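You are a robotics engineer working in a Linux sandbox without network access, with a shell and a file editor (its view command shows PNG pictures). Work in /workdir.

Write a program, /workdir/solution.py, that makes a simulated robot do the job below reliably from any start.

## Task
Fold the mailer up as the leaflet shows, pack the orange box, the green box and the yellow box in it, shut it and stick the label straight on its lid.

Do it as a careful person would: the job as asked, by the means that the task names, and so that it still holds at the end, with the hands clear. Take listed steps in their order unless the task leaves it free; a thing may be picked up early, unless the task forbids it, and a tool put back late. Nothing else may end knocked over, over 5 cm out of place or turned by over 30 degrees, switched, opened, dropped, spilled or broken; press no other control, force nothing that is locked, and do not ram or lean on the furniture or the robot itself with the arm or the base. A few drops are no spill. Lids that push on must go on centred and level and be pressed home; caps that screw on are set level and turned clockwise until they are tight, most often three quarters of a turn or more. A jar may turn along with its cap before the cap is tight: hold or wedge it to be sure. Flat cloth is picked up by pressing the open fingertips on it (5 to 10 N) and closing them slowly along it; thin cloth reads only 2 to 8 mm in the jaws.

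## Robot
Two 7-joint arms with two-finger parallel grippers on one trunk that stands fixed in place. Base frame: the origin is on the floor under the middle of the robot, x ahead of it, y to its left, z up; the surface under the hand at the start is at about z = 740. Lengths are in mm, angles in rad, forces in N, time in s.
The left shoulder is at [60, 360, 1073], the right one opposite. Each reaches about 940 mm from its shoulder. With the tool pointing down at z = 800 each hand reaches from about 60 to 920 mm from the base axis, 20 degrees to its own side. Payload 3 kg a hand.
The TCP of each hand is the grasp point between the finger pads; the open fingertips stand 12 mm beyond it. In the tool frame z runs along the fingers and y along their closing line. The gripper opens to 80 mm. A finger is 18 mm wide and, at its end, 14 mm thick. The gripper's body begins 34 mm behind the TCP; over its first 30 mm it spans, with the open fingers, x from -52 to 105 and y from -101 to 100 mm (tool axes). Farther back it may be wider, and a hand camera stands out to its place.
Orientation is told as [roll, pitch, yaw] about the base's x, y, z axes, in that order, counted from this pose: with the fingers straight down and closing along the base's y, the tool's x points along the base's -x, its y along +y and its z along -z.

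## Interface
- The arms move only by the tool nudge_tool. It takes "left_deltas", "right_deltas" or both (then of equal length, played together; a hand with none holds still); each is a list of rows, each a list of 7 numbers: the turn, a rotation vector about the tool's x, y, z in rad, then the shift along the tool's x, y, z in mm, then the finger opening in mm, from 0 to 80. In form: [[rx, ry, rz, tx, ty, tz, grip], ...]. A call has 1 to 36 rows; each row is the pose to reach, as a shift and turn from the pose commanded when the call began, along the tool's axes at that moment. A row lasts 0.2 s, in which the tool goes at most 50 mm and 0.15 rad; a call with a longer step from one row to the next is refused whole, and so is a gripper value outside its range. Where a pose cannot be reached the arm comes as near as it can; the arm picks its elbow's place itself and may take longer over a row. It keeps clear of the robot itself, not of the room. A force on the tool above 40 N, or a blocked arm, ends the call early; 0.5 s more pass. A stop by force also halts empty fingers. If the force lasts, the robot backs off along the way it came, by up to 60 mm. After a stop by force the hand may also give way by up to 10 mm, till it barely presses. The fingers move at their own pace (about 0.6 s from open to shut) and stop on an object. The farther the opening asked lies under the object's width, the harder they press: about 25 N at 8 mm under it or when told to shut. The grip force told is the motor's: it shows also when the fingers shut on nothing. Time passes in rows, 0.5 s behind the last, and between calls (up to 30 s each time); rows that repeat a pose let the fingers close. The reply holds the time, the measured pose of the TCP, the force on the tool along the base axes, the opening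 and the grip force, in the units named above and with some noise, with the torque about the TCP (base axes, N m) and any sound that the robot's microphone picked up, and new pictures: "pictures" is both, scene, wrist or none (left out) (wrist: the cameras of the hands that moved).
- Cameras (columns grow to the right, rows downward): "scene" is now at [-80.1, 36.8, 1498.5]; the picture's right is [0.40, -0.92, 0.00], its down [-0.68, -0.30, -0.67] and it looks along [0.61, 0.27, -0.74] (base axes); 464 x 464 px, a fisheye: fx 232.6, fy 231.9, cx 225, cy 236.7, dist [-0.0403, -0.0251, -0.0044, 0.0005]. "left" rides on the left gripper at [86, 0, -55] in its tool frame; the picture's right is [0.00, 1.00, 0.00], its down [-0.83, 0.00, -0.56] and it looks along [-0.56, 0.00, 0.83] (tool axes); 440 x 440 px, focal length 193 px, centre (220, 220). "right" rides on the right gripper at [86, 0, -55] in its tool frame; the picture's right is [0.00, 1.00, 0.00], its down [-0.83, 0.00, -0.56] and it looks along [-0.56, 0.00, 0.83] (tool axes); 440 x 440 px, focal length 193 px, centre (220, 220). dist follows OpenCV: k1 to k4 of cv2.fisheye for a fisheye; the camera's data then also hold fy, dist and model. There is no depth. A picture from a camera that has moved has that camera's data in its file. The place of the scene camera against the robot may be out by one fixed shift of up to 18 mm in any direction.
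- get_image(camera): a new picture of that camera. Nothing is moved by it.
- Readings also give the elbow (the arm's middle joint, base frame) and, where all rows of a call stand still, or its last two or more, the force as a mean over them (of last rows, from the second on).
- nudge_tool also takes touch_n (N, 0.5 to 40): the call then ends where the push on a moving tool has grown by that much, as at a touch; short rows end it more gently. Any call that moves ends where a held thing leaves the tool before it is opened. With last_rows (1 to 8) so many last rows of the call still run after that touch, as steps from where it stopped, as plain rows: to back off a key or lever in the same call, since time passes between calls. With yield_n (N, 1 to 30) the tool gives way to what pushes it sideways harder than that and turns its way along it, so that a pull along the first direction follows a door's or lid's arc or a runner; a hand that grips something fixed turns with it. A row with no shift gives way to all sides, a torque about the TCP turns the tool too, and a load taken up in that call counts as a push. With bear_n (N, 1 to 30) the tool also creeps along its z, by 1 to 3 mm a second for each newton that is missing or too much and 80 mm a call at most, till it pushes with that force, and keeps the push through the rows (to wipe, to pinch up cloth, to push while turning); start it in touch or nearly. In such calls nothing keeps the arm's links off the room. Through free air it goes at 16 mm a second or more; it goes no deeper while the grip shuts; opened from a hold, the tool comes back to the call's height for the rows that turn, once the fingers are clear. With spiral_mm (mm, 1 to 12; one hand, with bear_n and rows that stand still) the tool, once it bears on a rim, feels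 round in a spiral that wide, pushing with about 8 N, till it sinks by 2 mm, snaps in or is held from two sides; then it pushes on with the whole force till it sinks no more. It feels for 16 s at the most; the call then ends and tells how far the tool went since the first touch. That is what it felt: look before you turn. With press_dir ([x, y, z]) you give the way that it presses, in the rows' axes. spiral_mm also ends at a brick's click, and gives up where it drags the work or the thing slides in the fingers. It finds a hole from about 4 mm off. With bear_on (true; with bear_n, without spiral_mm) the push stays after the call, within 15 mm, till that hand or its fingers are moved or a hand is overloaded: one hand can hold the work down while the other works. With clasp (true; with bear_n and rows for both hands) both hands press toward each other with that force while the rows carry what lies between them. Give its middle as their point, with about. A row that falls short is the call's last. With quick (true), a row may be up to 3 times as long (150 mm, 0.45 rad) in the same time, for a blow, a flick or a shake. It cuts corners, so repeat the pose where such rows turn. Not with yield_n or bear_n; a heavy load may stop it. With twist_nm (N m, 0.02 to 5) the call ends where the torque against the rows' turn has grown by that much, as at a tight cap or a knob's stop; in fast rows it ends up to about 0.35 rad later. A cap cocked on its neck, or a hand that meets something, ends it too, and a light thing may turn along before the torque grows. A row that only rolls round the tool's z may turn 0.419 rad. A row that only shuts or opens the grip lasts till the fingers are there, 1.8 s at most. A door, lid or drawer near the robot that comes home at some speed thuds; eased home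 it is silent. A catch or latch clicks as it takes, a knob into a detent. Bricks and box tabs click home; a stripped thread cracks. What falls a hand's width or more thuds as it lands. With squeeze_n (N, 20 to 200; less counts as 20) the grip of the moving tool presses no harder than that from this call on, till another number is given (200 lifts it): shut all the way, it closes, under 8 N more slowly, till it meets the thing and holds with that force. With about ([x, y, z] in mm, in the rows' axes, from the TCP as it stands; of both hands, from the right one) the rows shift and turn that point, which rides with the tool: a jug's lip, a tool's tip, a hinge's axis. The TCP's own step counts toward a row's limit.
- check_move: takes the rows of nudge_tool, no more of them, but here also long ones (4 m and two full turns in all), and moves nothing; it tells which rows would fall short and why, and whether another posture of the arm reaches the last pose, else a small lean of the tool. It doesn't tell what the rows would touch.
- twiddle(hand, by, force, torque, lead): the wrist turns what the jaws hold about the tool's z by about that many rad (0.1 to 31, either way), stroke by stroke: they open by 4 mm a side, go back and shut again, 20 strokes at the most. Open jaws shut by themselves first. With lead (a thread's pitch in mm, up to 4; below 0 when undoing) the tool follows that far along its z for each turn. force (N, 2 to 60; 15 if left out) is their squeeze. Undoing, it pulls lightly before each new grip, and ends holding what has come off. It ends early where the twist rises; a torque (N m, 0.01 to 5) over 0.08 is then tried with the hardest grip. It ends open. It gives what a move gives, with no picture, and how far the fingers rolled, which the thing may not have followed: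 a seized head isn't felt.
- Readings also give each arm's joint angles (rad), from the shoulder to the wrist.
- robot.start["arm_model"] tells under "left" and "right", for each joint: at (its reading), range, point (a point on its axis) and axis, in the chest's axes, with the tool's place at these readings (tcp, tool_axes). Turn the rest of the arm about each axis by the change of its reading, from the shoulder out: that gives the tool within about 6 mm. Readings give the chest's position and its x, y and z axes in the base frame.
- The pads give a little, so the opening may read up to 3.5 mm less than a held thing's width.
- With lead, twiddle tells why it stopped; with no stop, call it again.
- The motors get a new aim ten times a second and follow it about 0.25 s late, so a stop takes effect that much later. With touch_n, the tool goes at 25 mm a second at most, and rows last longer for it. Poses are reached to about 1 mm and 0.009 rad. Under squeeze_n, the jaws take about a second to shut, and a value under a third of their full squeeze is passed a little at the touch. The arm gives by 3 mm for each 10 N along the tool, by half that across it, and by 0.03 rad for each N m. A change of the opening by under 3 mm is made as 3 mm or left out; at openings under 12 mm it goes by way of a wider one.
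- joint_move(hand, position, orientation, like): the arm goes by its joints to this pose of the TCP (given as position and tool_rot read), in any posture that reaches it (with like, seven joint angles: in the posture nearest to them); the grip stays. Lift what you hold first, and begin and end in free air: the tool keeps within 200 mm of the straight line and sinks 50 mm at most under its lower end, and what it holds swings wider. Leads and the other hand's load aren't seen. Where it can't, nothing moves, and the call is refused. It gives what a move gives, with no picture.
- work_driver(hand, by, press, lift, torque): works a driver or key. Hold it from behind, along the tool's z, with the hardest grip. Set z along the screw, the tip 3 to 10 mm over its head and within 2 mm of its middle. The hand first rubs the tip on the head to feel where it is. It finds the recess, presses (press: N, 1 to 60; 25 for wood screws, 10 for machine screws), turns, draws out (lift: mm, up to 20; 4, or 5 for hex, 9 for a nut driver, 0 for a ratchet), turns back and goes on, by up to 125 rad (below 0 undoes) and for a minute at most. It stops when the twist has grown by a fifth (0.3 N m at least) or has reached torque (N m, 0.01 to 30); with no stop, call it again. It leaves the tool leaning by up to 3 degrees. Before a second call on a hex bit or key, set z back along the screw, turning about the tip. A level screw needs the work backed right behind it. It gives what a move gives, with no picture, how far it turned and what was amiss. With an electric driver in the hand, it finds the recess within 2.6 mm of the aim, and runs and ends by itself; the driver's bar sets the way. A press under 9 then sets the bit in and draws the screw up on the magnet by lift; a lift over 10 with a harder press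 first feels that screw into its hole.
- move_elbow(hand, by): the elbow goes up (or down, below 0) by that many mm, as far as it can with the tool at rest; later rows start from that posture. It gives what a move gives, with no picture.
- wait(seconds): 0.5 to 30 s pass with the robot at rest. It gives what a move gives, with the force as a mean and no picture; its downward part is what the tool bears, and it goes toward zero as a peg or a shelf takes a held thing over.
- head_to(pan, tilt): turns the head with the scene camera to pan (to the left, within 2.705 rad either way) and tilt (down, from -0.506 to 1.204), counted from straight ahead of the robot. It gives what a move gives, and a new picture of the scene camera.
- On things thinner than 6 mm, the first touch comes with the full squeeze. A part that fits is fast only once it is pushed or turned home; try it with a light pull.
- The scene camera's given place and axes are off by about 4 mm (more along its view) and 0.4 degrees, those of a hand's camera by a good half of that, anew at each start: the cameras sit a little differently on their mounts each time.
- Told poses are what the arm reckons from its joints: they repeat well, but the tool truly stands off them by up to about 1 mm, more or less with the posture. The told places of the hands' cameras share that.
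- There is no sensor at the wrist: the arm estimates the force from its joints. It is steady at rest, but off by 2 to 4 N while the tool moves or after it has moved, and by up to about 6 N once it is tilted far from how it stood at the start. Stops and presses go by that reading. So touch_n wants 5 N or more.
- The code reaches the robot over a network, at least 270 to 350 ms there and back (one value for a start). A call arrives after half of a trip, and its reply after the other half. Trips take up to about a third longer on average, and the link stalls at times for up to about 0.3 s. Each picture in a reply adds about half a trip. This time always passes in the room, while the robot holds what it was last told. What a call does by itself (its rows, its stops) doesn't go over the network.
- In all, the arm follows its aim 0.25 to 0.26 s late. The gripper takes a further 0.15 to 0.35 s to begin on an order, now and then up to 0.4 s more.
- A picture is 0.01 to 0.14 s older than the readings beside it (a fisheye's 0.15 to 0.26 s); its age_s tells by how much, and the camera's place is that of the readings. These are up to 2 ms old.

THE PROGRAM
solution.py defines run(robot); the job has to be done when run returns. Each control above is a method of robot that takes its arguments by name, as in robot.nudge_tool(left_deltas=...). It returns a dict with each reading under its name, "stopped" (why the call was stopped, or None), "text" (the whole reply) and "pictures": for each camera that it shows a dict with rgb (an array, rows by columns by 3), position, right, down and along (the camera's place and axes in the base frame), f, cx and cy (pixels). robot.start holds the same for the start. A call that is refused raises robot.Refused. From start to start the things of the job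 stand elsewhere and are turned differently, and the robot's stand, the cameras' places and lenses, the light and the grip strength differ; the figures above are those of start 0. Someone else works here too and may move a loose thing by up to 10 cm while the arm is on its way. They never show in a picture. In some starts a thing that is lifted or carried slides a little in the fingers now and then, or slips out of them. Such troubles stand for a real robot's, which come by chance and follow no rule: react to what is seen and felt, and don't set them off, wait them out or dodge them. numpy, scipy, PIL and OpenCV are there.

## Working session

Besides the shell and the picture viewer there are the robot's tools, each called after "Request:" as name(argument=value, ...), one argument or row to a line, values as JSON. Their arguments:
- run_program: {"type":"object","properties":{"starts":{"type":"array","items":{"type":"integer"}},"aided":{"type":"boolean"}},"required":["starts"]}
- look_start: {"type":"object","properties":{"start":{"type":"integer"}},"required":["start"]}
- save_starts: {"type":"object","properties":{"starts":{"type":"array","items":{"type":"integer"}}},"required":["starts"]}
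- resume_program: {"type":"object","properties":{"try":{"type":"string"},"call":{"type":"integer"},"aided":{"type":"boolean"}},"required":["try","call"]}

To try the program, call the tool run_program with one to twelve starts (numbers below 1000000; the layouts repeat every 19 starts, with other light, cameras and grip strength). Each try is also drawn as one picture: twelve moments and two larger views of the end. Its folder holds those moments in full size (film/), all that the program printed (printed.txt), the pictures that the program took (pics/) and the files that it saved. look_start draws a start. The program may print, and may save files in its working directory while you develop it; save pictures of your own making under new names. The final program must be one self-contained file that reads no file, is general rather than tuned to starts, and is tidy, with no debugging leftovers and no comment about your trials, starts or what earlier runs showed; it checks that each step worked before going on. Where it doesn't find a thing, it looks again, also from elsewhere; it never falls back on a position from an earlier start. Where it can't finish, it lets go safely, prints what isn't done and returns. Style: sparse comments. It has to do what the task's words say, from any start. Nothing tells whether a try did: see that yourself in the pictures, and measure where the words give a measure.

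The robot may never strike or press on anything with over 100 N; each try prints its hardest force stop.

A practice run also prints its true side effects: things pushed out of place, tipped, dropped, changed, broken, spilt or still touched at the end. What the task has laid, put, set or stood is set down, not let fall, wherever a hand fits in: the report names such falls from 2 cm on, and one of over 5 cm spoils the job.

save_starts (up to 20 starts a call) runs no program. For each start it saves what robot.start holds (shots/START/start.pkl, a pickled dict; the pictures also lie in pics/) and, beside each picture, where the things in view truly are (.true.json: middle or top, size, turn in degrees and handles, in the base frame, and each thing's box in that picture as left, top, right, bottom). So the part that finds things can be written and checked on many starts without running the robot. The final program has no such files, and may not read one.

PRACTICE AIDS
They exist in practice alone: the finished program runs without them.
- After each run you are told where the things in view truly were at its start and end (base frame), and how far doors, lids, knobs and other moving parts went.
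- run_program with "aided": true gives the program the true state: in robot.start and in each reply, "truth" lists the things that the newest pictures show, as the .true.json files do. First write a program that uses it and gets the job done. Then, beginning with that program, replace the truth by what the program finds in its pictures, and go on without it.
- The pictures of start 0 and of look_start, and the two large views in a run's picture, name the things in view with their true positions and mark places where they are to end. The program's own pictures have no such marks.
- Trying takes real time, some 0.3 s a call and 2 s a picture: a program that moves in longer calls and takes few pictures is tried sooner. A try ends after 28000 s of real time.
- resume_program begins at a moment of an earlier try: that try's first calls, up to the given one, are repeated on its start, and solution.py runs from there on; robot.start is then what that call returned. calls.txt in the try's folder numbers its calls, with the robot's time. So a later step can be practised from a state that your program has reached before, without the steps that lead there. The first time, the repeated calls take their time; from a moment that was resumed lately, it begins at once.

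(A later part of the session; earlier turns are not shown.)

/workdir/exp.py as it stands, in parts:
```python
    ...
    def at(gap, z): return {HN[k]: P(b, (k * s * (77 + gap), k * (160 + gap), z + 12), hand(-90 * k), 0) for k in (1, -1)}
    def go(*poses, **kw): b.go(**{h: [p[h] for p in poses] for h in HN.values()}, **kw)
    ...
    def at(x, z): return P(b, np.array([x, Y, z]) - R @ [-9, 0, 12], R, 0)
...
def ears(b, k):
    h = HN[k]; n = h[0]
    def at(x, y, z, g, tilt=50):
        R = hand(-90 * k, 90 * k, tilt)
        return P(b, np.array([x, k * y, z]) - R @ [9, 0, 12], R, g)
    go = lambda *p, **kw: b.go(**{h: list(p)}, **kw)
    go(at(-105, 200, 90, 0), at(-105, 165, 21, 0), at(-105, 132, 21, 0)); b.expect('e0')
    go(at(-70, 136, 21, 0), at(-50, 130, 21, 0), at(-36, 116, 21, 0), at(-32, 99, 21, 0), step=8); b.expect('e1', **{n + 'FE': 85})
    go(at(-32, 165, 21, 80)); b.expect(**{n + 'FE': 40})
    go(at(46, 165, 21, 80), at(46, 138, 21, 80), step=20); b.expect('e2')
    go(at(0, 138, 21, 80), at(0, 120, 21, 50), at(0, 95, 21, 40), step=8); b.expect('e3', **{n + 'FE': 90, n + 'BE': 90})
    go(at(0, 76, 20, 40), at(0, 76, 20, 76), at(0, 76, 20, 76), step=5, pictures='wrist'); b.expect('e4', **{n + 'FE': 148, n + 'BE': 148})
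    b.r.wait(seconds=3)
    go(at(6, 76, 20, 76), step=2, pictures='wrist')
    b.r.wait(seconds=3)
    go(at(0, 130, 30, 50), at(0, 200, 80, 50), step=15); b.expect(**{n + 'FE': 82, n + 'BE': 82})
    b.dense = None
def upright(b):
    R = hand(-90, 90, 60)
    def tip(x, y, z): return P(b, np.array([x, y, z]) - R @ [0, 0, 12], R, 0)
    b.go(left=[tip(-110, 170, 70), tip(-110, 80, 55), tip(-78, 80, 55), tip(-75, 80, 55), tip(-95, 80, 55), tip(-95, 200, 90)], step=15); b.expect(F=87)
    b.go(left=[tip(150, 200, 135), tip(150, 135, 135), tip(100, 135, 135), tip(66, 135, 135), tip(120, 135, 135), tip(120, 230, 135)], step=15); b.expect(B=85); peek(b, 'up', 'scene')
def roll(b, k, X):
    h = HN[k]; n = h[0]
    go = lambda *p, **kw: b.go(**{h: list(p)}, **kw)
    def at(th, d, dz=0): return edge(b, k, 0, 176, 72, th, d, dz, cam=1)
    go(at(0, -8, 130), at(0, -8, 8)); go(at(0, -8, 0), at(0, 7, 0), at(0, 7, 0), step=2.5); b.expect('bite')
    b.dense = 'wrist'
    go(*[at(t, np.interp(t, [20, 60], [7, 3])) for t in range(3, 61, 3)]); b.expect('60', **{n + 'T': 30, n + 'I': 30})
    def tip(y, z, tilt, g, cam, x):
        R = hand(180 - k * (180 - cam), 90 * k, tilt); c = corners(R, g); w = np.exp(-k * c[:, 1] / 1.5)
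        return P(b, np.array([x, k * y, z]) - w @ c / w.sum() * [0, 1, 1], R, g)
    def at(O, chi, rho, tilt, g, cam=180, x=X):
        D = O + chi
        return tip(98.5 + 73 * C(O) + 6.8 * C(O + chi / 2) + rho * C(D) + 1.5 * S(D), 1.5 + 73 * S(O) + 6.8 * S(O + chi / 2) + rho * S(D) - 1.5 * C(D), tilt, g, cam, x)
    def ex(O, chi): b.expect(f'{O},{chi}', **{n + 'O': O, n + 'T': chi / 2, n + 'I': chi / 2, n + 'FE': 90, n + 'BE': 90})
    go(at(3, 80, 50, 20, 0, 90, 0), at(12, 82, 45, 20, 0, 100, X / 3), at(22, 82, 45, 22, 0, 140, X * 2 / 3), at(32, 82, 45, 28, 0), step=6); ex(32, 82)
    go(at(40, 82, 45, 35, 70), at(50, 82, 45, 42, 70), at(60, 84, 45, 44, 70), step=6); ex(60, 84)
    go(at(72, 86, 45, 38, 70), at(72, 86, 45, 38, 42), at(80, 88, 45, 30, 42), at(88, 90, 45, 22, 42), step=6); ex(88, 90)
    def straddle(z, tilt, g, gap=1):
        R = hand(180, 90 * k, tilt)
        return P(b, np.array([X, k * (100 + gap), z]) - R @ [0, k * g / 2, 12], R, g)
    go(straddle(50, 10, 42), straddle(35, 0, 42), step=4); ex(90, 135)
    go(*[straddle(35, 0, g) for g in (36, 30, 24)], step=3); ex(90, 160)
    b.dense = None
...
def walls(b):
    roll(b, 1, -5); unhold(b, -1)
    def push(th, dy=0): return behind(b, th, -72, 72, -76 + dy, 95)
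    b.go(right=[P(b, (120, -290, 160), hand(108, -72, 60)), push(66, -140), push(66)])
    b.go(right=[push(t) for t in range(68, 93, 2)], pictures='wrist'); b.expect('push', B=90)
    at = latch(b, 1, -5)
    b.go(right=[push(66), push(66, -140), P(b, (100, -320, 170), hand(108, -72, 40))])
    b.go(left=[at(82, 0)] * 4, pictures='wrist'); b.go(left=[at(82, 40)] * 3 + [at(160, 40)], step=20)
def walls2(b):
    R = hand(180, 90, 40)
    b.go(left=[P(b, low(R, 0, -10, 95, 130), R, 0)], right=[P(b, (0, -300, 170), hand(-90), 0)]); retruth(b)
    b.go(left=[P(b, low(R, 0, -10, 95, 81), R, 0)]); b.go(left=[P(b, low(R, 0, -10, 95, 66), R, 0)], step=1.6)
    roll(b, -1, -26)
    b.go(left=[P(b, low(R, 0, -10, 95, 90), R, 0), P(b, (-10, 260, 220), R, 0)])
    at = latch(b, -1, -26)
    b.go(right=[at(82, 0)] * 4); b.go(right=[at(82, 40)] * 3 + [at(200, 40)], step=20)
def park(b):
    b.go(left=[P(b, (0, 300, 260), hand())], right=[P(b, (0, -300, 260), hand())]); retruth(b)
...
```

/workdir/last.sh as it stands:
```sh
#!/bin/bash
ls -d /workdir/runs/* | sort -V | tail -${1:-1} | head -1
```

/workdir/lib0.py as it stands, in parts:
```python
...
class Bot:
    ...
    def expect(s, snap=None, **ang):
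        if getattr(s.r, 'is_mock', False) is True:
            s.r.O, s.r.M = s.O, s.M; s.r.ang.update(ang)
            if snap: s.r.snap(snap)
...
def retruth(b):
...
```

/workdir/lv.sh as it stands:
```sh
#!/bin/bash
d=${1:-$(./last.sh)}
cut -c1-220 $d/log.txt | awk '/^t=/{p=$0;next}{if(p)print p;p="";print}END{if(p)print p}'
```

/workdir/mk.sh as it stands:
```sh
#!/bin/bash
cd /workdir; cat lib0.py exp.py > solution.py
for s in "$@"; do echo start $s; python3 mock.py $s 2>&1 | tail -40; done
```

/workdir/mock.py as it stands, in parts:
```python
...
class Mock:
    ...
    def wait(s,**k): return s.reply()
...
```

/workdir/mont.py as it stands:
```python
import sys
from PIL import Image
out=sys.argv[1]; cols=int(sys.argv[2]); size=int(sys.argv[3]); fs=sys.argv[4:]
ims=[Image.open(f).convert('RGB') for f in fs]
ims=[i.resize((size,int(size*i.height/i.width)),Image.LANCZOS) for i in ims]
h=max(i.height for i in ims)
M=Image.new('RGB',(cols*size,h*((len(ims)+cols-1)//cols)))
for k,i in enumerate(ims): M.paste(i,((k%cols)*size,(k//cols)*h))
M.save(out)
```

Request:
resume_program(
  try="031_start0",
  call=37,
  aided=true,
)

```text
start 0: the program crashed; ended at 235 s after 33 calls; force stops 1, the hardest at 40 N; side effects: sk box right inner is still touched; picture: runs/041_start0/film.png
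truly, at the start (base frame, mm): mailer middle [523.0, 65.0, 741.0], turned -95.0 degrees; orange box middle [584.0, -273.0, 756.0], turned -84.0 degrees; mailer inside top [527.0, 64.0, 743.0], turned -95.0 degrees; green box middle [668.0, -269.0, 756.0], turned -91.0 degrees; yellow box middle [752.0, -264.0, 756.0], turned -85.0 degrees; label middle [661.0, 444.0, 815.0], turned -91.0 degrees; mailer left back ear middle [629.0, 179.0, 741.0], turned to 0.0 degrees (shut 90.0, open 0.0); mailer left outer wall middle [534.0, 199.0, 741.0], turned to 0.0 degrees (shut 90.0, open 0.0); mailer left wall top middle [537.0, 239.0, 741.0], turned to 0.0 degrees (shut 90.0, open 0.0); mailer left inner wall middle [540.0, 278.0, 741.0], turned to 0.0 degrees (shut 90.0, open 0.0); mailer left lid wing middle [726.0, 163.0, 741.0], turned to 0.0 degrees (shut 90.0, open 0.0); mailer right inner wall middle [506.0, -149.0, 741.0], turned to 0.0 degrees (shut 90.0, open 0.0); mailer back wall middle [621.0, 57.0, 741.0], turned to -0.0 degrees (shut 90.0, open 0.0); service kit board middle [669.0, -268.0, 744.0], turned -87.0 degrees; mailer left front ear middle [437.0, 195.0, 741.0], turned to -0.0 degrees (shut 90.0, open 0.0); mailer right wall top middle [509.0, -110.0, 741.0], turned to 0.0 degrees (shut 90.0, open 0.0)
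truly, at the end (base frame, mm): mailer middle [479.0, 72.0, 742.0], turned -97.0 degrees; mailer inside top [483.0, 72.0, 743.0], turned -97.0 degrees; yellow box middle [752.0, -264.0, 756.0], turned -85.0 degrees; mailer right wall top middle [457.0, -101.0, 742.0], turned to -0.7 degrees (shut 90.0, open 0.0); mailer right inner wall middle [452.0, -140.0, 741.0], turned to 0.6 degrees (shut 90.0, open 0.0); mailer left inner wall middle [507.0, 285.0, 743.0], turned to 0.9 degrees (shut 90.0, open 0.0); mailer right outer wall middle [462.0, -62.0, 742.0], turned to 0.2 degrees (shut 90.0, open 0.0); mailer right front ear middle [423.0, -37.0, 776.0], turned to 41.8 degrees (shut 90.0, open 0.0); mailer right back ear middle [559.0, -35.0, 774.0], turned to 87.4 degrees (shut 90.0, open 0.0); mailer left outer wall middle [497.0, 206.0, 742.0], turned to -0.1 degrees (shut 90.0, open 0.0); mailer left back ear middle [591.0, 181.0, 746.0], turned to -1.3 degrees (shut 90.0, open 0.0); mailer left front ear middle [459.0, 172.0, 777.0], turned to 87.5 degrees (shut 90.0, open 0.0); mailer front wall middle [419.0, 80.0, 778.0], turned to 91.3 degrees (shut 90.0, open 0.0); mailer right lid wing middle [655.0, -61.0, 775.0], turned to 34.9 degrees (shut 90.0, open 0.0); label feeder middle [687.0, 444.0, 777.0], turned -91.0 degrees; mailer back wall middle [576.0, 60.0, 747.0], turned to 8.2 degrees (shut 90.0, open 0.0)
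truly, parts that move: mailer left back ear turns from 90 (shut) to 0 (open) degrees: 0 at the start, -18.5 to 0 on the way, -1.3 at the end; mailer left outer wall turns from 90 (shut) to 0 (open) degrees: 0 at the start, -1.1 to 0 on the way, -0.1 at the end; mailer left wall top turns from 90 (shut) to 0 (open) degrees: 0 at the start, -0.9 to 0 on the way, -0.2 at the end; mailer left inner wall turns from 90 (shut) to 0 (open) degrees: 0 at the start, 0 to 1.1 on the way, 0.9 at the end; mailer left lid wing turns from 90 (shut) to 0 (open) degrees: 0 at the start, 0 to 0 on the way, 0 at the end; mailer right inner wall turns from 90 (shut) to 0 (open) degrees: 0 at the start, -0.1 to 1.1 on the way, 0.6 at the end; mailer back wall turns from 90 (shut) to 0 (open) degrees: -0 at the start, -0 to 144.3 on the way, 8.2 at the end; mailer left front ear turns from 90 (shut) to 0 (open) degrees: -0 at the start, -26.2 to 150.6 on the way, 87.5 at the end
Traceback (most recent call last):
  File "solution.py", line 293, in run
    hold(b, -1); ears(b, 1); upright(b); retruth(b); walls(b); walls2(b)
                                                     ~~~~~^^^
  File "solution.py", line 265, in walls
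    roll(b, 1, -5); unhold(b, -1)
    ~~~~^^^^^^^^^^
  File "solution.py", line 233, in roll
    go(at(0, -8, 130), at(0, -8, 8)); go(at(0, -8, 0), at(0, 7, 0), at(0, 7, 0), step=2.5); b.expect('bite')
                                      ~~^^^^^^^^^^^^^^^^^^^^^^^^^^^^^^^^^^^^^^^^^^^^^^^^^^
  File "solution.py", line 231, in <lambda>
    go = lambda *p, **kw: b.go(**{h: list(p)}, **kw)
                          ~~~~^^^^^^^^^^^^^^^^^^^^^^
  File "solution.py", line 71, in go
    if s.last['stopped'] and 'passed its limit' in s.last['stopped']: raise RuntimeError(s.last['stopped'])
                                                                      ^^^^^^^^^^^^^^^^^^^^^^^^^^^^^^^^^^^^^
RuntimeError: stopped in row 6 (left hand): the force on the tool passed its limit at 40 N (the readings are from after the stop); the commanded pose is now the measured one
```

```bash
cd /workdir && ./lv.sh; grep heard $(./last.sh)/log.txt | cut -c1-200
```

```text
t=146 l(1,188,17) e(0.8,2.9,9.2) F(-2,5,24) w80 r(3,-96,25) e(3.2,-5.2,4.0) F(10,-8,10) w74  
     B=4.9 M=([478.0, 73.0, 742.0], -97.0, 0) lBE=-1.7 lFE=-22.8 rBE=151.8 rFE=60.0
t=152 l(1,188,17) e(0.8,2.8,9.2) F(-2,5,24) w80 r(7,-93,24) e(0.8,-2.1,2.8) F(6,-3,6) w75  
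     M=([477.0, 73.0, 742.0], -97.0, 0) lFE=-22.8 rBE=156.7 rFE=63.7
t=167 l(-1,290,170) e(-0.6,0.2,0.2) F(2,-0,-1) w80 r(1,-270,160) e(0.8,0.0,-0.5) F(2,1,-1) w50  
frame [478.7  72.3 740. ] -7.2
     M=([479.0, 72.0, 749.0], -97.0, 6) lFE=-22.9 rBE=87.5 rFE=42.0
t=195 l(-1,91,20) e(-0.6,0.1,-0.3) F(6,-1,-0) w76 r(1,-186,18) e(1.2,-0.4,10.1) F(-3,-1,27) w80  
     F=75.3 M=([479.0, 73.0, 742.0], -97.0, 0) lFE=150.6 rBE=87.5 rFE=41.9
t=201 l(5,91,21) e(-0.8,0.2,-0.2) F(4,1,-2) w76 r(1,-186,18) e(1.3,-0.4,10.1) F(-3,-1,27) w80  
     F=75.9 M=([479.0, 73.0, 742.0], -97.0, 0) lFE=139.7 rBE=87.5 rFE=41.9
t=224 l(119,239,142) e(-1.2,-0.9,0.5) F(4,-0,-0) w0 r(1,-186,18) e(1.4,-0.4,10.1) F(-2,-2,28) w80  
    up B=7.8 F=91.4 M=([479.0, 73.0, 742.0], -97.0, 0) rBE=87.5 rFE=41.9 rW=34.9
frame [479.1  72.9 740. ] -7.1
     B=7.8 F=91.4 M=([479.0, 73.0, 742.0], -97.0, 0) rBE=87.5 rFE=41.9 rW=34.9
t=235 l(-1,264,13) e(0.0,0.0,0.0) F(2,1,2) w10 r(1,-187,18) e(1.3,-0.6,10.6) F(0,1,3) w80 stopped in row 6 (left hand): the force on the tool passed its limit a ['stops so far: 1, the hardest at 40 N']
```

```bash
cd /workdir && cut -c1-170 runs/041_start0/log.txt | head -9; echo; grep -A9 parked runs/031_start0/log.txt | cut -c1-170; python3 mont.py v/m.png 4 400 runs/041_start0/film/0[6-7]*.png $(ls runs/041_start0/pics/*right.png | tail -2)
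```

```text
t=132 l(0,186,17) e(0.2,-0.0,9.4) F(-3,-1,25) w80 r(-105,-148,22) e(-0.4,-1.5,0.1) F(3,0,-1) w0  
t=136 l(0,186,17) e(0.4,0.1,9.4) F(-3,-0,25) w80 r(-32,-115,22) e(0.1,-0.8,0.5) F(5,0,-1) w0  
t=138 l(0,186,17) e(0.4,0.1,9.4) F(-3,-1,25) w80 r(-32,-181,22) e(-0.4,-0.6,0.2) F(3,2,-1) w79  
t=140 l(0,186,17) e(0.5,0.1,9.4) F(-2,-1,25) w80 r(46,-153,22) e(0.1,-0.1,0.2) F(3,1,-1) w79  
t=143 l(1,188,16) e(0.8,1.9,9.1) F(-2,3,25) w80 r(2,-113,24) e(1.9,-3.4,1.9) F(7,-6,3) w39  
t=146 l(1,188,17) e(0.8,2.9,9.2) F(-2,5,24) w80 r(3,-96,25) e(3.2,-5.2,4.0) F(10,-8,10) w74  
     B=4.9 M=([478.0, 73.0, 742.0], -97.0, 0) lBE=-1.7 lFE=-22.8 rBE=151.8 rFE=60.0
t=152 l(1,188,17) e(0.8,2.8,9.2) F(-2,5,24) w80 r(7,-93,24) e(0.8,-2.1,2.8) F(6,-3,6) w75  
     M=([477.0, 73.0, 742.0], -97.0, 0) lFE=-22.8 rBE=156.7 rFE=63.7

    parked F=83.7 M=([502.0, 66.0, 742.0], -90.0, 0) lBE=-6.9 lFE=-26.1 rBE=-7.2 rFE=-26.1 rW=32.1
t=132 l(0,186,17) e(0.2,0.2,9.2) F(-3,-2,25) w80 r(-105,-147,22) e(-0.3,-0.2,-0.0) F(4,1,-0) w0  
t=136 l(0,186,17) e(0.5,0.3,9.2) F(-2,-1,25) w80 r(-32,-114,22) e(0.2,-0.5,0.6) F(2,-0,-1) w0  
t=138 l(0,186,17) e(0.5,0.3,9.2) F(-2,-0,24) w80 r(-32,-180,23) e(-0.4,-0.0,1.1) F(2,2,-0) w79  
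t=140 l(1,187,17) e(0.6,1.3,9.4) F(-3,1,24) w80 r(42,-162,23) e(2.5,-6.8,0.8) F(5,-11,1) w80  
t=144 l(1,188,17) e(1.1,2.2,9.2) F(-0,3,24) w80 r(0,-111,22) e(0.3,-1.2,0.5) F(2,-1,-1) w40  
t=146 l(1,187,17) e(1.0,1.7,9.2) F(-1,3,24) w80 r(1,-91,24) e(0.7,-0.1,1.2) F(6,1,1) w75  
t=153 l(1,187,17) e(1.0,1.5,9.3) F(-1,3,24) w80 r(0,-215,81) e(0.0,0.3,0.6) F(3,2,-1) w50  
t=155 l(-1,269,151) e(-1.0,-0.6,0.6) F(2,0,-1) w80 r(0,-214,81) e(0.4,0.6,0.2) F(3,1,-1) w50  
t=162 l(-1,290,171) e(-0.9,-0.5,0.9) F(2,-1,-2) w80 r(1,-270,160) e(1.1,-0.1,0.5) F(2,0,-1) w50  
```

View /workdir/v/m.png

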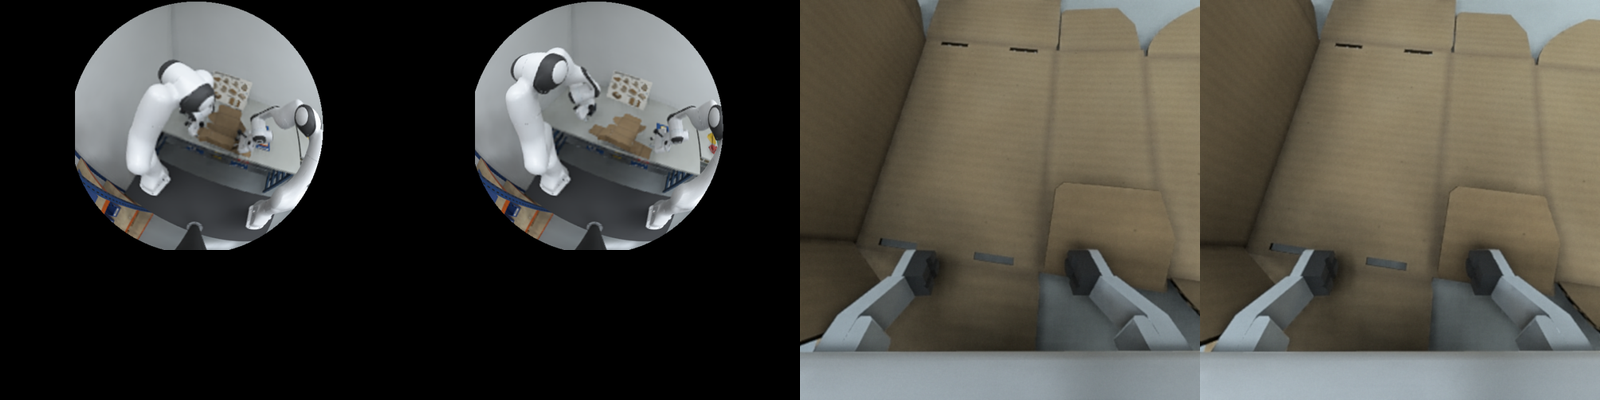

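```bash
cd /workdir && python3 - <<'E'
s=open('exp.py').read()
a=s.index("    go(at(-105, 200, 90, 0)"); c=s.index("def upright")
s=s[:a]+'''    b.dense = 'wrist'
    go(at(20, 220, 90, 80), at(48, 175, 20, 80), at(48, 134, 20, 80), step=20); b.expect('e0')
    go(at(20, 134, 20, 80), step=8); go(at(0, 132, 20, 80), step=8); b.expect('e1', **{n + 'BE': 35})
    go(at(0, 118, 20, 56), step=8); go(at(0, 95, 20, 44), step=8); b.expect('e2', **{n + 'BE': 90})
    go(at(0, 175, 20, 44), at(-105, 175, 20, 0), at(-105, 132, 20, 0), step=20); b.expect('e3', **{n + 'BE': 48})
    go(at(-70, 136, 20, 0), at(-50, 130, 20, 0), at(-36, 116, 20, 0), at(-32, 99, 20, 0), step=8); b.expect('e4', **{n + 'FE': 85})
    go(at(-32, 160, 20, 0), at(2, 160, 20, 48), at(2, 150, 20, 48), step=20); b.expect(**{n + 'FE': 45})
    go(at(2, 120, 20, 48), at(2, 95, 20, 40), step=8); b.expect('e5', **{n + 'FE': 90, n + 'BE': 90})
    go(at(2, 76, 20, 40), at(2, 76, 20, 76), at(2, 76, 20, 76), step=5); b.expect('e6', **{n + 'FE': 148, n + 'BE': 148})
    b.r.wait(seconds=3)
    go(at(7, 76, 20, 76), step=2)
    b.r.wait(seconds=3)
    go(at(0, 130, 30, 50), at(0, 200, 80, 50), step=15); b.expect(**{n + 'FE': 82, n + 'BE': 82})
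    b.dense = None
'''+s[c:]
s=s.replace("upright(b); retruth(b); walls(b); walls2(b)\n    park(b)","upright(b); retruth(b)#; walls(b); walls2(b)\n    #park(b)")
open('exp.py','w').write(s)
E
./mk.sh
```

```text
(no output)
```

Request:
resume_program(
  try="031_start0",
  call=37,
  aided=true,
)

```text
start 0: the program ran to its end; ended at 246 s after 39 calls; force stops 0; side effects: sk box right side is still touched; sk box right inner is still touched; picture: runs/042_start0/film.png
truly, at the start (base frame, mm): mailer middle [523.0, 65.0, 741.0], turned -95.0 degrees; orange box middle [584.0, -273.0, 756.0], turned -84.0 degrees; mailer inside top [527.0, 64.0, 743.0], turned -95.0 degrees; green box middle [668.0, -269.0, 756.0], turned -91.0 degrees; yellow box middle [752.0, -264.0, 756.0], turned -85.0 degrees; label middle [661.0, 444.0, 815.0], turned -91.0 degrees; mailer left back ear middle [629.0, 179.0, 741.0], turned to 0.0 degrees (shut 90.0, open 0.0); mailer left outer wall middle [534.0, 199.0, 741.0], turned to 0.0 degrees (shut 90.0, open 0.0); mailer left wall top middle [537.0, 239.0, 741.0], turned to 0.0 degrees (shut 90.0, open 0.0); mailer left inner wall middle [540.0, 278.0, 741.0], turned to 0.0 degrees (shut 90.0, open 0.0); mailer left lid wing middle [726.0, 163.0, 741.0], turned to 0.0 degrees (shut 90.0, open 0.0); mailer right inner wall middle [506.0, -149.0, 741.0], turned to 0.0 degrees (shut 90.0, open 0.0); mailer back wall middle [621.0, 57.0, 741.0], turned to -0.0 degrees (shut 90.0, open 0.0); service kit board middle [669.0, -268.0, 744.0], turned -87.0 degrees; mailer left front ear middle [437.0, 195.0, 741.0], turned to -0.0 degrees (shut 90.0, open 0.0); mailer right wall top middle [509.0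, -110.0, 741.0], turned to 0.0 degrees (shut 90.0, open 0.0)
truly, at the end (base frame, mm): mailer middle [580.0, 34.0, 742.0], turned -113.0 degrees; mailer inside top [584.0, 33.0, 743.0], turned -113.0 degrees; mailer right wall top middle [511.0, -126.0, 741.0], turned to -0.2 degrees (shut 90.0, open 0.0); mailer right outer wall middle [527.0, -90.0, 741.0], turned to -0.0 degrees (shut 90.0, open 0.0); mailer right inner wall middle [495.0, -162.0, 741.0], turned to 0.3 degrees (shut 90.0, open 0.0); mailer right front ear middle [511.0, -41.0, 776.0], turned to 86.2 degrees (shut 90.0, open 0.0); mailer right back ear middle [578.0, -70.0, 781.0], turned to 86.2 degrees (shut 90.0, open 0.0); mailer left inner wall middle [666.0, 231.0, 742.0], turned to 0.6 degrees (shut 90.0, open 0.0); mailer front wall middle [524.0, 58.0, 778.0], turned to 90.7 degrees (shut 90.0, open 0.0); mailer left wall top middle [650.0, 195.0, 742.0], turned to -0.5 degrees (shut 90.0, open 0.0); label feeder middle [687.0, 444.0, 777.0], turned -91.0 degrees; mailer back wall middle [642.0, 7.0, 778.0], turned to 81.2 degrees (shut 90.0, open 0.0); mailer left front ear middle [543.0, 165.0, 777.0], turned to -67.7 degrees (shut 90.0, open 0.0); mailer left outer wall middle [634.0, 158.0, 742.0], turned to 0.0 degrees (shut 90.0, open 0.0); mailer left lid wing middle [701.0, 107.0, 873.0], turned to 0.0 degrees (shut 90.0, open 0.0); mailer left back ear middle [669.0, 120.0, 779.0], turned to 46.3 degrees (shut 90.0, open 0.0)
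truly, parts that move: mailer left back ear turns from 90 (shut) to 0 (open) degrees: 0 at the start, -6.9 to 92.7 on the way, 46.3 at the end; mailer left outer wall turns from 90 (shut) to 0 (open) degrees: 0 at the start, -1.1 to 0.1 on the way, 0 at the end; mailer left wall top turns from 90 (shut) to 0 (open) degrees: 0 at the start, -0.9 to 0 on the way, -0.5 at the end; mailer left inner wall turns from 90 (shut) to 0 (open) degrees: 0 at the start, 0 to 1.1 on the way, 0.6 at the end; mailer left lid wing turns from 90 (shut) to 0 (open) degrees: 0 at the start, 0 to 0 on the way, 0 at the end; mailer right inner wall turns from 90 (shut) to 0 (open) degrees: 0 at the start, 0 to 1 on the way, 0.3 at the end; mailer back wall turns from 90 (shut) to 0 (open) degrees: -0 at the start, -0 to 87.5 on the way, 81.2 at the end; mailer left front ear turns from 90 (shut) to 0 (open) degrees: -0 at the start, -118.9 to -0 on the way, -67.7 at the end
```

```bash
cd /workdir && ./lv.sh
```

```text
t=133 l(0,186,17) e(0.2,-0.0,9.4) F(-3,-1,26) w80 r(48,-149,21) e(0.2,-0.3,0.2) F(3,1,-1) w79  
     B=61.2 M=([502.0, 66.0, 742.0], -90.0, 0) lBE=-6.9 lFE=-26.1 rBE=-5.9 rFE=-26.1 rW=32.1
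t=135 l(0,186,17) e(0.2,-0.0,9.4) F(-3,-0,25) w80 r(21,-149,21) e(0.7,-0.3,-0.1) F(4,1,-2) w80  
     B=78.4 M=([502.0, 66.0, 742.0], -90.0, 0) lBE=-6.9 lFE=-26.1 rBE=10.7 rFE=-26.1 rW=32.1
t=136 l(0,186,17) e(0.2,-0.0,9.4) F(-3,-0,25) w80 r(0,-148,21) e(0.5,-0.6,0.3) F(4,0,0) w80  
     M=([502.0, 66.0, 742.0], -90.0, 0) lBE=-6.9 lFE=-26.1 rBE=34.1 rFE=-26.1 rW=32.1
t=138 l(0,186,17) e(0.2,-0.0,9.4) F(-3,-0,25) w80 r(-0,-134,21) e(-0.1,-1.0,-0.1) F(4,0,-1) w56  
     B=87.4 M=([502.0, 66.0, 742.0], -90.0, 0) lBE=-6.9 lFE=-26.1 rBE=58.5 rFE=-26.1 rW=32.1
t=140 l(1,186,17) e(0.7,0.8,9.2) F(-2,0,25) w80 r(0,-111,21) e(0.2,-1.1,0.3) F(4,-1,0) w44  
     B=86.2 F=83.6 M=([503.0, 66.0, 742.0], -90.0, 0) lBE=-6.9 lFE=-26.1 rBE=90.6 rFE=-41.7 rW=32.1
t=144 l(1,186,17) e(0.7,0.7,9.2) F(-2,0,25) w80 r(-105,-148,21) e(0.2,-0.9,0.4) F(3,1,-1) w0  
     F=80.9 M=([503.0, 66.0, 742.0], -90.0, 0) lBE=-6.9 lFE=-26.1 rBE=45.4 rFE=-26.7
t=148 l(1,186,17) e(0.7,0.8,9.2) F(-2,0,24) w80 r(-32,-115,21) e(0.1,-1.0,0.4) F(3,-2,0) w0  
     B=80.4 F=87.1 M=([503.0, 66.0, 742.0], -90.0, 0) lBE=-6.9 lFE=-26.1 rBE=51.9 rFE=85.0 rW=32.1
t=150 l(1,186,17) e(0.8,0.8,9.2) F(-2,0,25) w80 r(2,-166,21) e(0.1,-0.9,0.3) F(3,2,-1) w48  
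     M=([503.0, 66.0, 742.0], -90.0, 0) lBE=-6.9 lFE=-26.1 rBE=45.4 rFE=42.1 rW=32.1
t=153 l(1,186,17) e(0.8,0.8,9.2) F(-2,1,25) w80 r(2,-111,21) e(-0.4,-0.8,0.3) F(3,-1,-1) w40  
     B=80.2 F=87.4 M=([503.0, 66.0, 742.0], -90.0, 0) lBE=-6.9 lFE=-26.1 rBE=91.2 rFE=91.1 rW=32.1
t=156 l(1,186,17) e(0.8,0.8,9.2) F(-2,1,24) w80 r(2,-91,22) e(0.0,-0.2,1.2) F(4,1,3) w75  
     B=67.1 F=75.5 M=([503.0, 66.0, 742.0], -90.0, 0) lBE=-6.9 lFE=-26.1 rBE=140.5 rFE=148.9 rW=32.1
t=162 l(1,186,17) e(0.8,0.8,9.2) F(-2,0,25) w80 r(7,-91,21) e(-0.4,-0.3,0.4) F(3,0,0) w75  
     B=61.7 F=77.3 M=([503.0, 66.0, 742.0], -90.0, 0) lBE=-6.9 lFE=-26.0 rBE=146.8 rFE=141.6 rW=32.1
t=168 l(1,186,17) e(0.8,0.8,9.2) F(-1,1,23) w80 r(0,-215,81) e(0.3,-0.3,0.2) F(2,1,-1) w50  
     M=([503.0, 66.0, 742.0], -90.0, 0) lBE=-6.9 lFE=-26.0 rBE=86.4 rFE=86.3 rW=32.1
t=177 l(-0,290,170) e(-0.3,0.1,0.4) F(2,-0,1) w80 r(2,-270,160) e(1.5,-0.4,-0.5) F(2,1,0) w50  
frame [502.7  67.  740. ] 0.2
     M=([503.0, 67.0, 742.0], -90.0, 0) rBE=86.4 rFE=86.3 rW=32.1
t=192 l(47,149,22) e(-1.3,-0.2,0.7) F(3,-2,-1) w80 r(1,-186,18) e(0.9,-0.6,10.1) F(-7,-0,26) w80  
     M=([503.0, 67.0, 742.0], -90.0, 0) lBE=-6.9 rBE=86.4 rFE=86.3
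t=194 l(19,149,21) e(-0.8,0.5,0.1) F(4,-2,-2) w80 r(1,-186,18) e(0.9,-0.6,10.1) F(-6,-1,25) w80  
     M=([503.0, 67.0, 742.0], -90.0, 0) lBE=9.6 lFE=-25.6 rBE=86.4 rFE=86.3
t=196 l(-1,148,21) e(-1.0,0.8,0.3) F(5,1,-1) w80 r(1,-186,18) e(1.1,-0.4,10.1) F(-6,-1,26) w80  
     M=([502.0, 67.0, 742.0], -89.0, 0) lBE=31.1 lFE=-25.5 rBE=86.4 rFE=86.3
t=198 l(-1,133,21) e(-1.1,0.3,0.1) F(3,1,-1) w56 r(1,-186,18) e(1.2,-0.3,10.1) F(-6,-1,26) w80  
     M=([502.0, 67.0, 742.0], -89.0, 0) lBE=56.5 lFE=-25.5 rBE=86.4 rFE=86.3
t=200 l(-1,111,21) e(-0.9,0.6,0.2) F(4,2,-2) w44 r(1,-186,18) e(1.2,-0.3,10.1) F(-6,-1,25) w80  
     B=87.5 M=([502.0, 67.0, 742.0], -89.0, 0) lBE=92.7 lFE=-31.9 rBE=86.3 rFE=86.3
t=204 l(-107,150,21) e(-2.5,2.6,-0.2) F(-2,5,1) w0 r(4,-187,17) e(3.7,-1.8,9.9) F(-1,-2,24) w80  
     M=([509.0, 65.0, 742.0], -91.0, 0) lFE=-46.1 rBE=86.3 rFE=86.3 rW=32.1
t=208 l(-33,114,21) e(-0.8,0.1,0.2) F(3,2,-1) w0 r(5,-188,17) e(4.9,-2.3,10.0) F(2,-5,24) w79  
     F=89.5 M=([551.0, 50.0, 742.0], -103.0, 0) lFE=-95.8 rBE=86.3 rFE=86.3 rW=32.1
t=210 l(1,165,21) e(-0.6,0.2,-0.3) F(3,-1,-1) w48 r(5,-188,17) e(4.9,-2.2,10.0) F(2,-4,24) w79  
     M=([551.0, 51.0, 742.0], -103.0, 0) lBE=46.4 lFE=-48.4 rBE=86.3 rFE=86.3
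t=213 l(0,111,21) e(-1.9,0.7,0.2) F(-1,1,-0) w41 r(5,-187,17) e(4.9,-1.4,9.9) F(3,-3,23) w79  
     F=91.2 M=([566.0, 43.0, 742.0], -108.0, 0) lFE=-97.7 rBE=86.3 rFE=86.2
t=216 l(1,94,21) e(-1.1,3.2,0.1) F(1,6,-2) w76 r(5,-188,17) e(4.7,-1.9,9.9) F(2,-4,22) w79  
     F=92.2 M=([578.0, 36.0, 742.0], -112.0, 0) lBE=46.3 lFE=-118.9 rBE=86.2 rFE=86.3 rW=32.1
t=221 l(6,94,21) e(-1.3,2.8,-0.1) F(-1,4,-3) w75 r(5,-187,17) e(4.7,-1.7,9.9) F(3,-3,23) w79  
     F=92.2 M=([581.0, 34.0, 742.0], -113.0, 0) lBE=46.3 lFE=-116.8 rBE=86.2 rFE=86.3 rW=32.1
t=228 l(-1,215,81) e(-1.0,-0.1,0.2) F(3,-1,-3) w50 r(5,-187,17) e(4.7,-1.6,9.9) F(3,-3,22) w79  
     B=81.2 F=90.7 M=([581.0, 34.0, 742.0], -114.0, 0) lFE=-67.7 rBE=86.2 rFE=86.3 rW=32.1
t=245 l(119,240,142) e(-1.0,-0.8,0.5) F(4,-3,-4) w0 r(5,-187,17) e(4.6,-1.4,9.9) F(2,-4,23) w79  
    up B=81.2 F=90.7 M=([580.0, 34.0, 742.0], -113.0, 0) lFE=-67.7 rBE=86.2 rFE=86.2 rW=32.1
frame [580.4  34.2 740. ] -23.5
     B=81.2 F=90.7 M=([580.0, 34.0, 742.0], -113.0, 0) lFE=-67.7 rBE=86.2 rFE=86.2 rW=32.1
```

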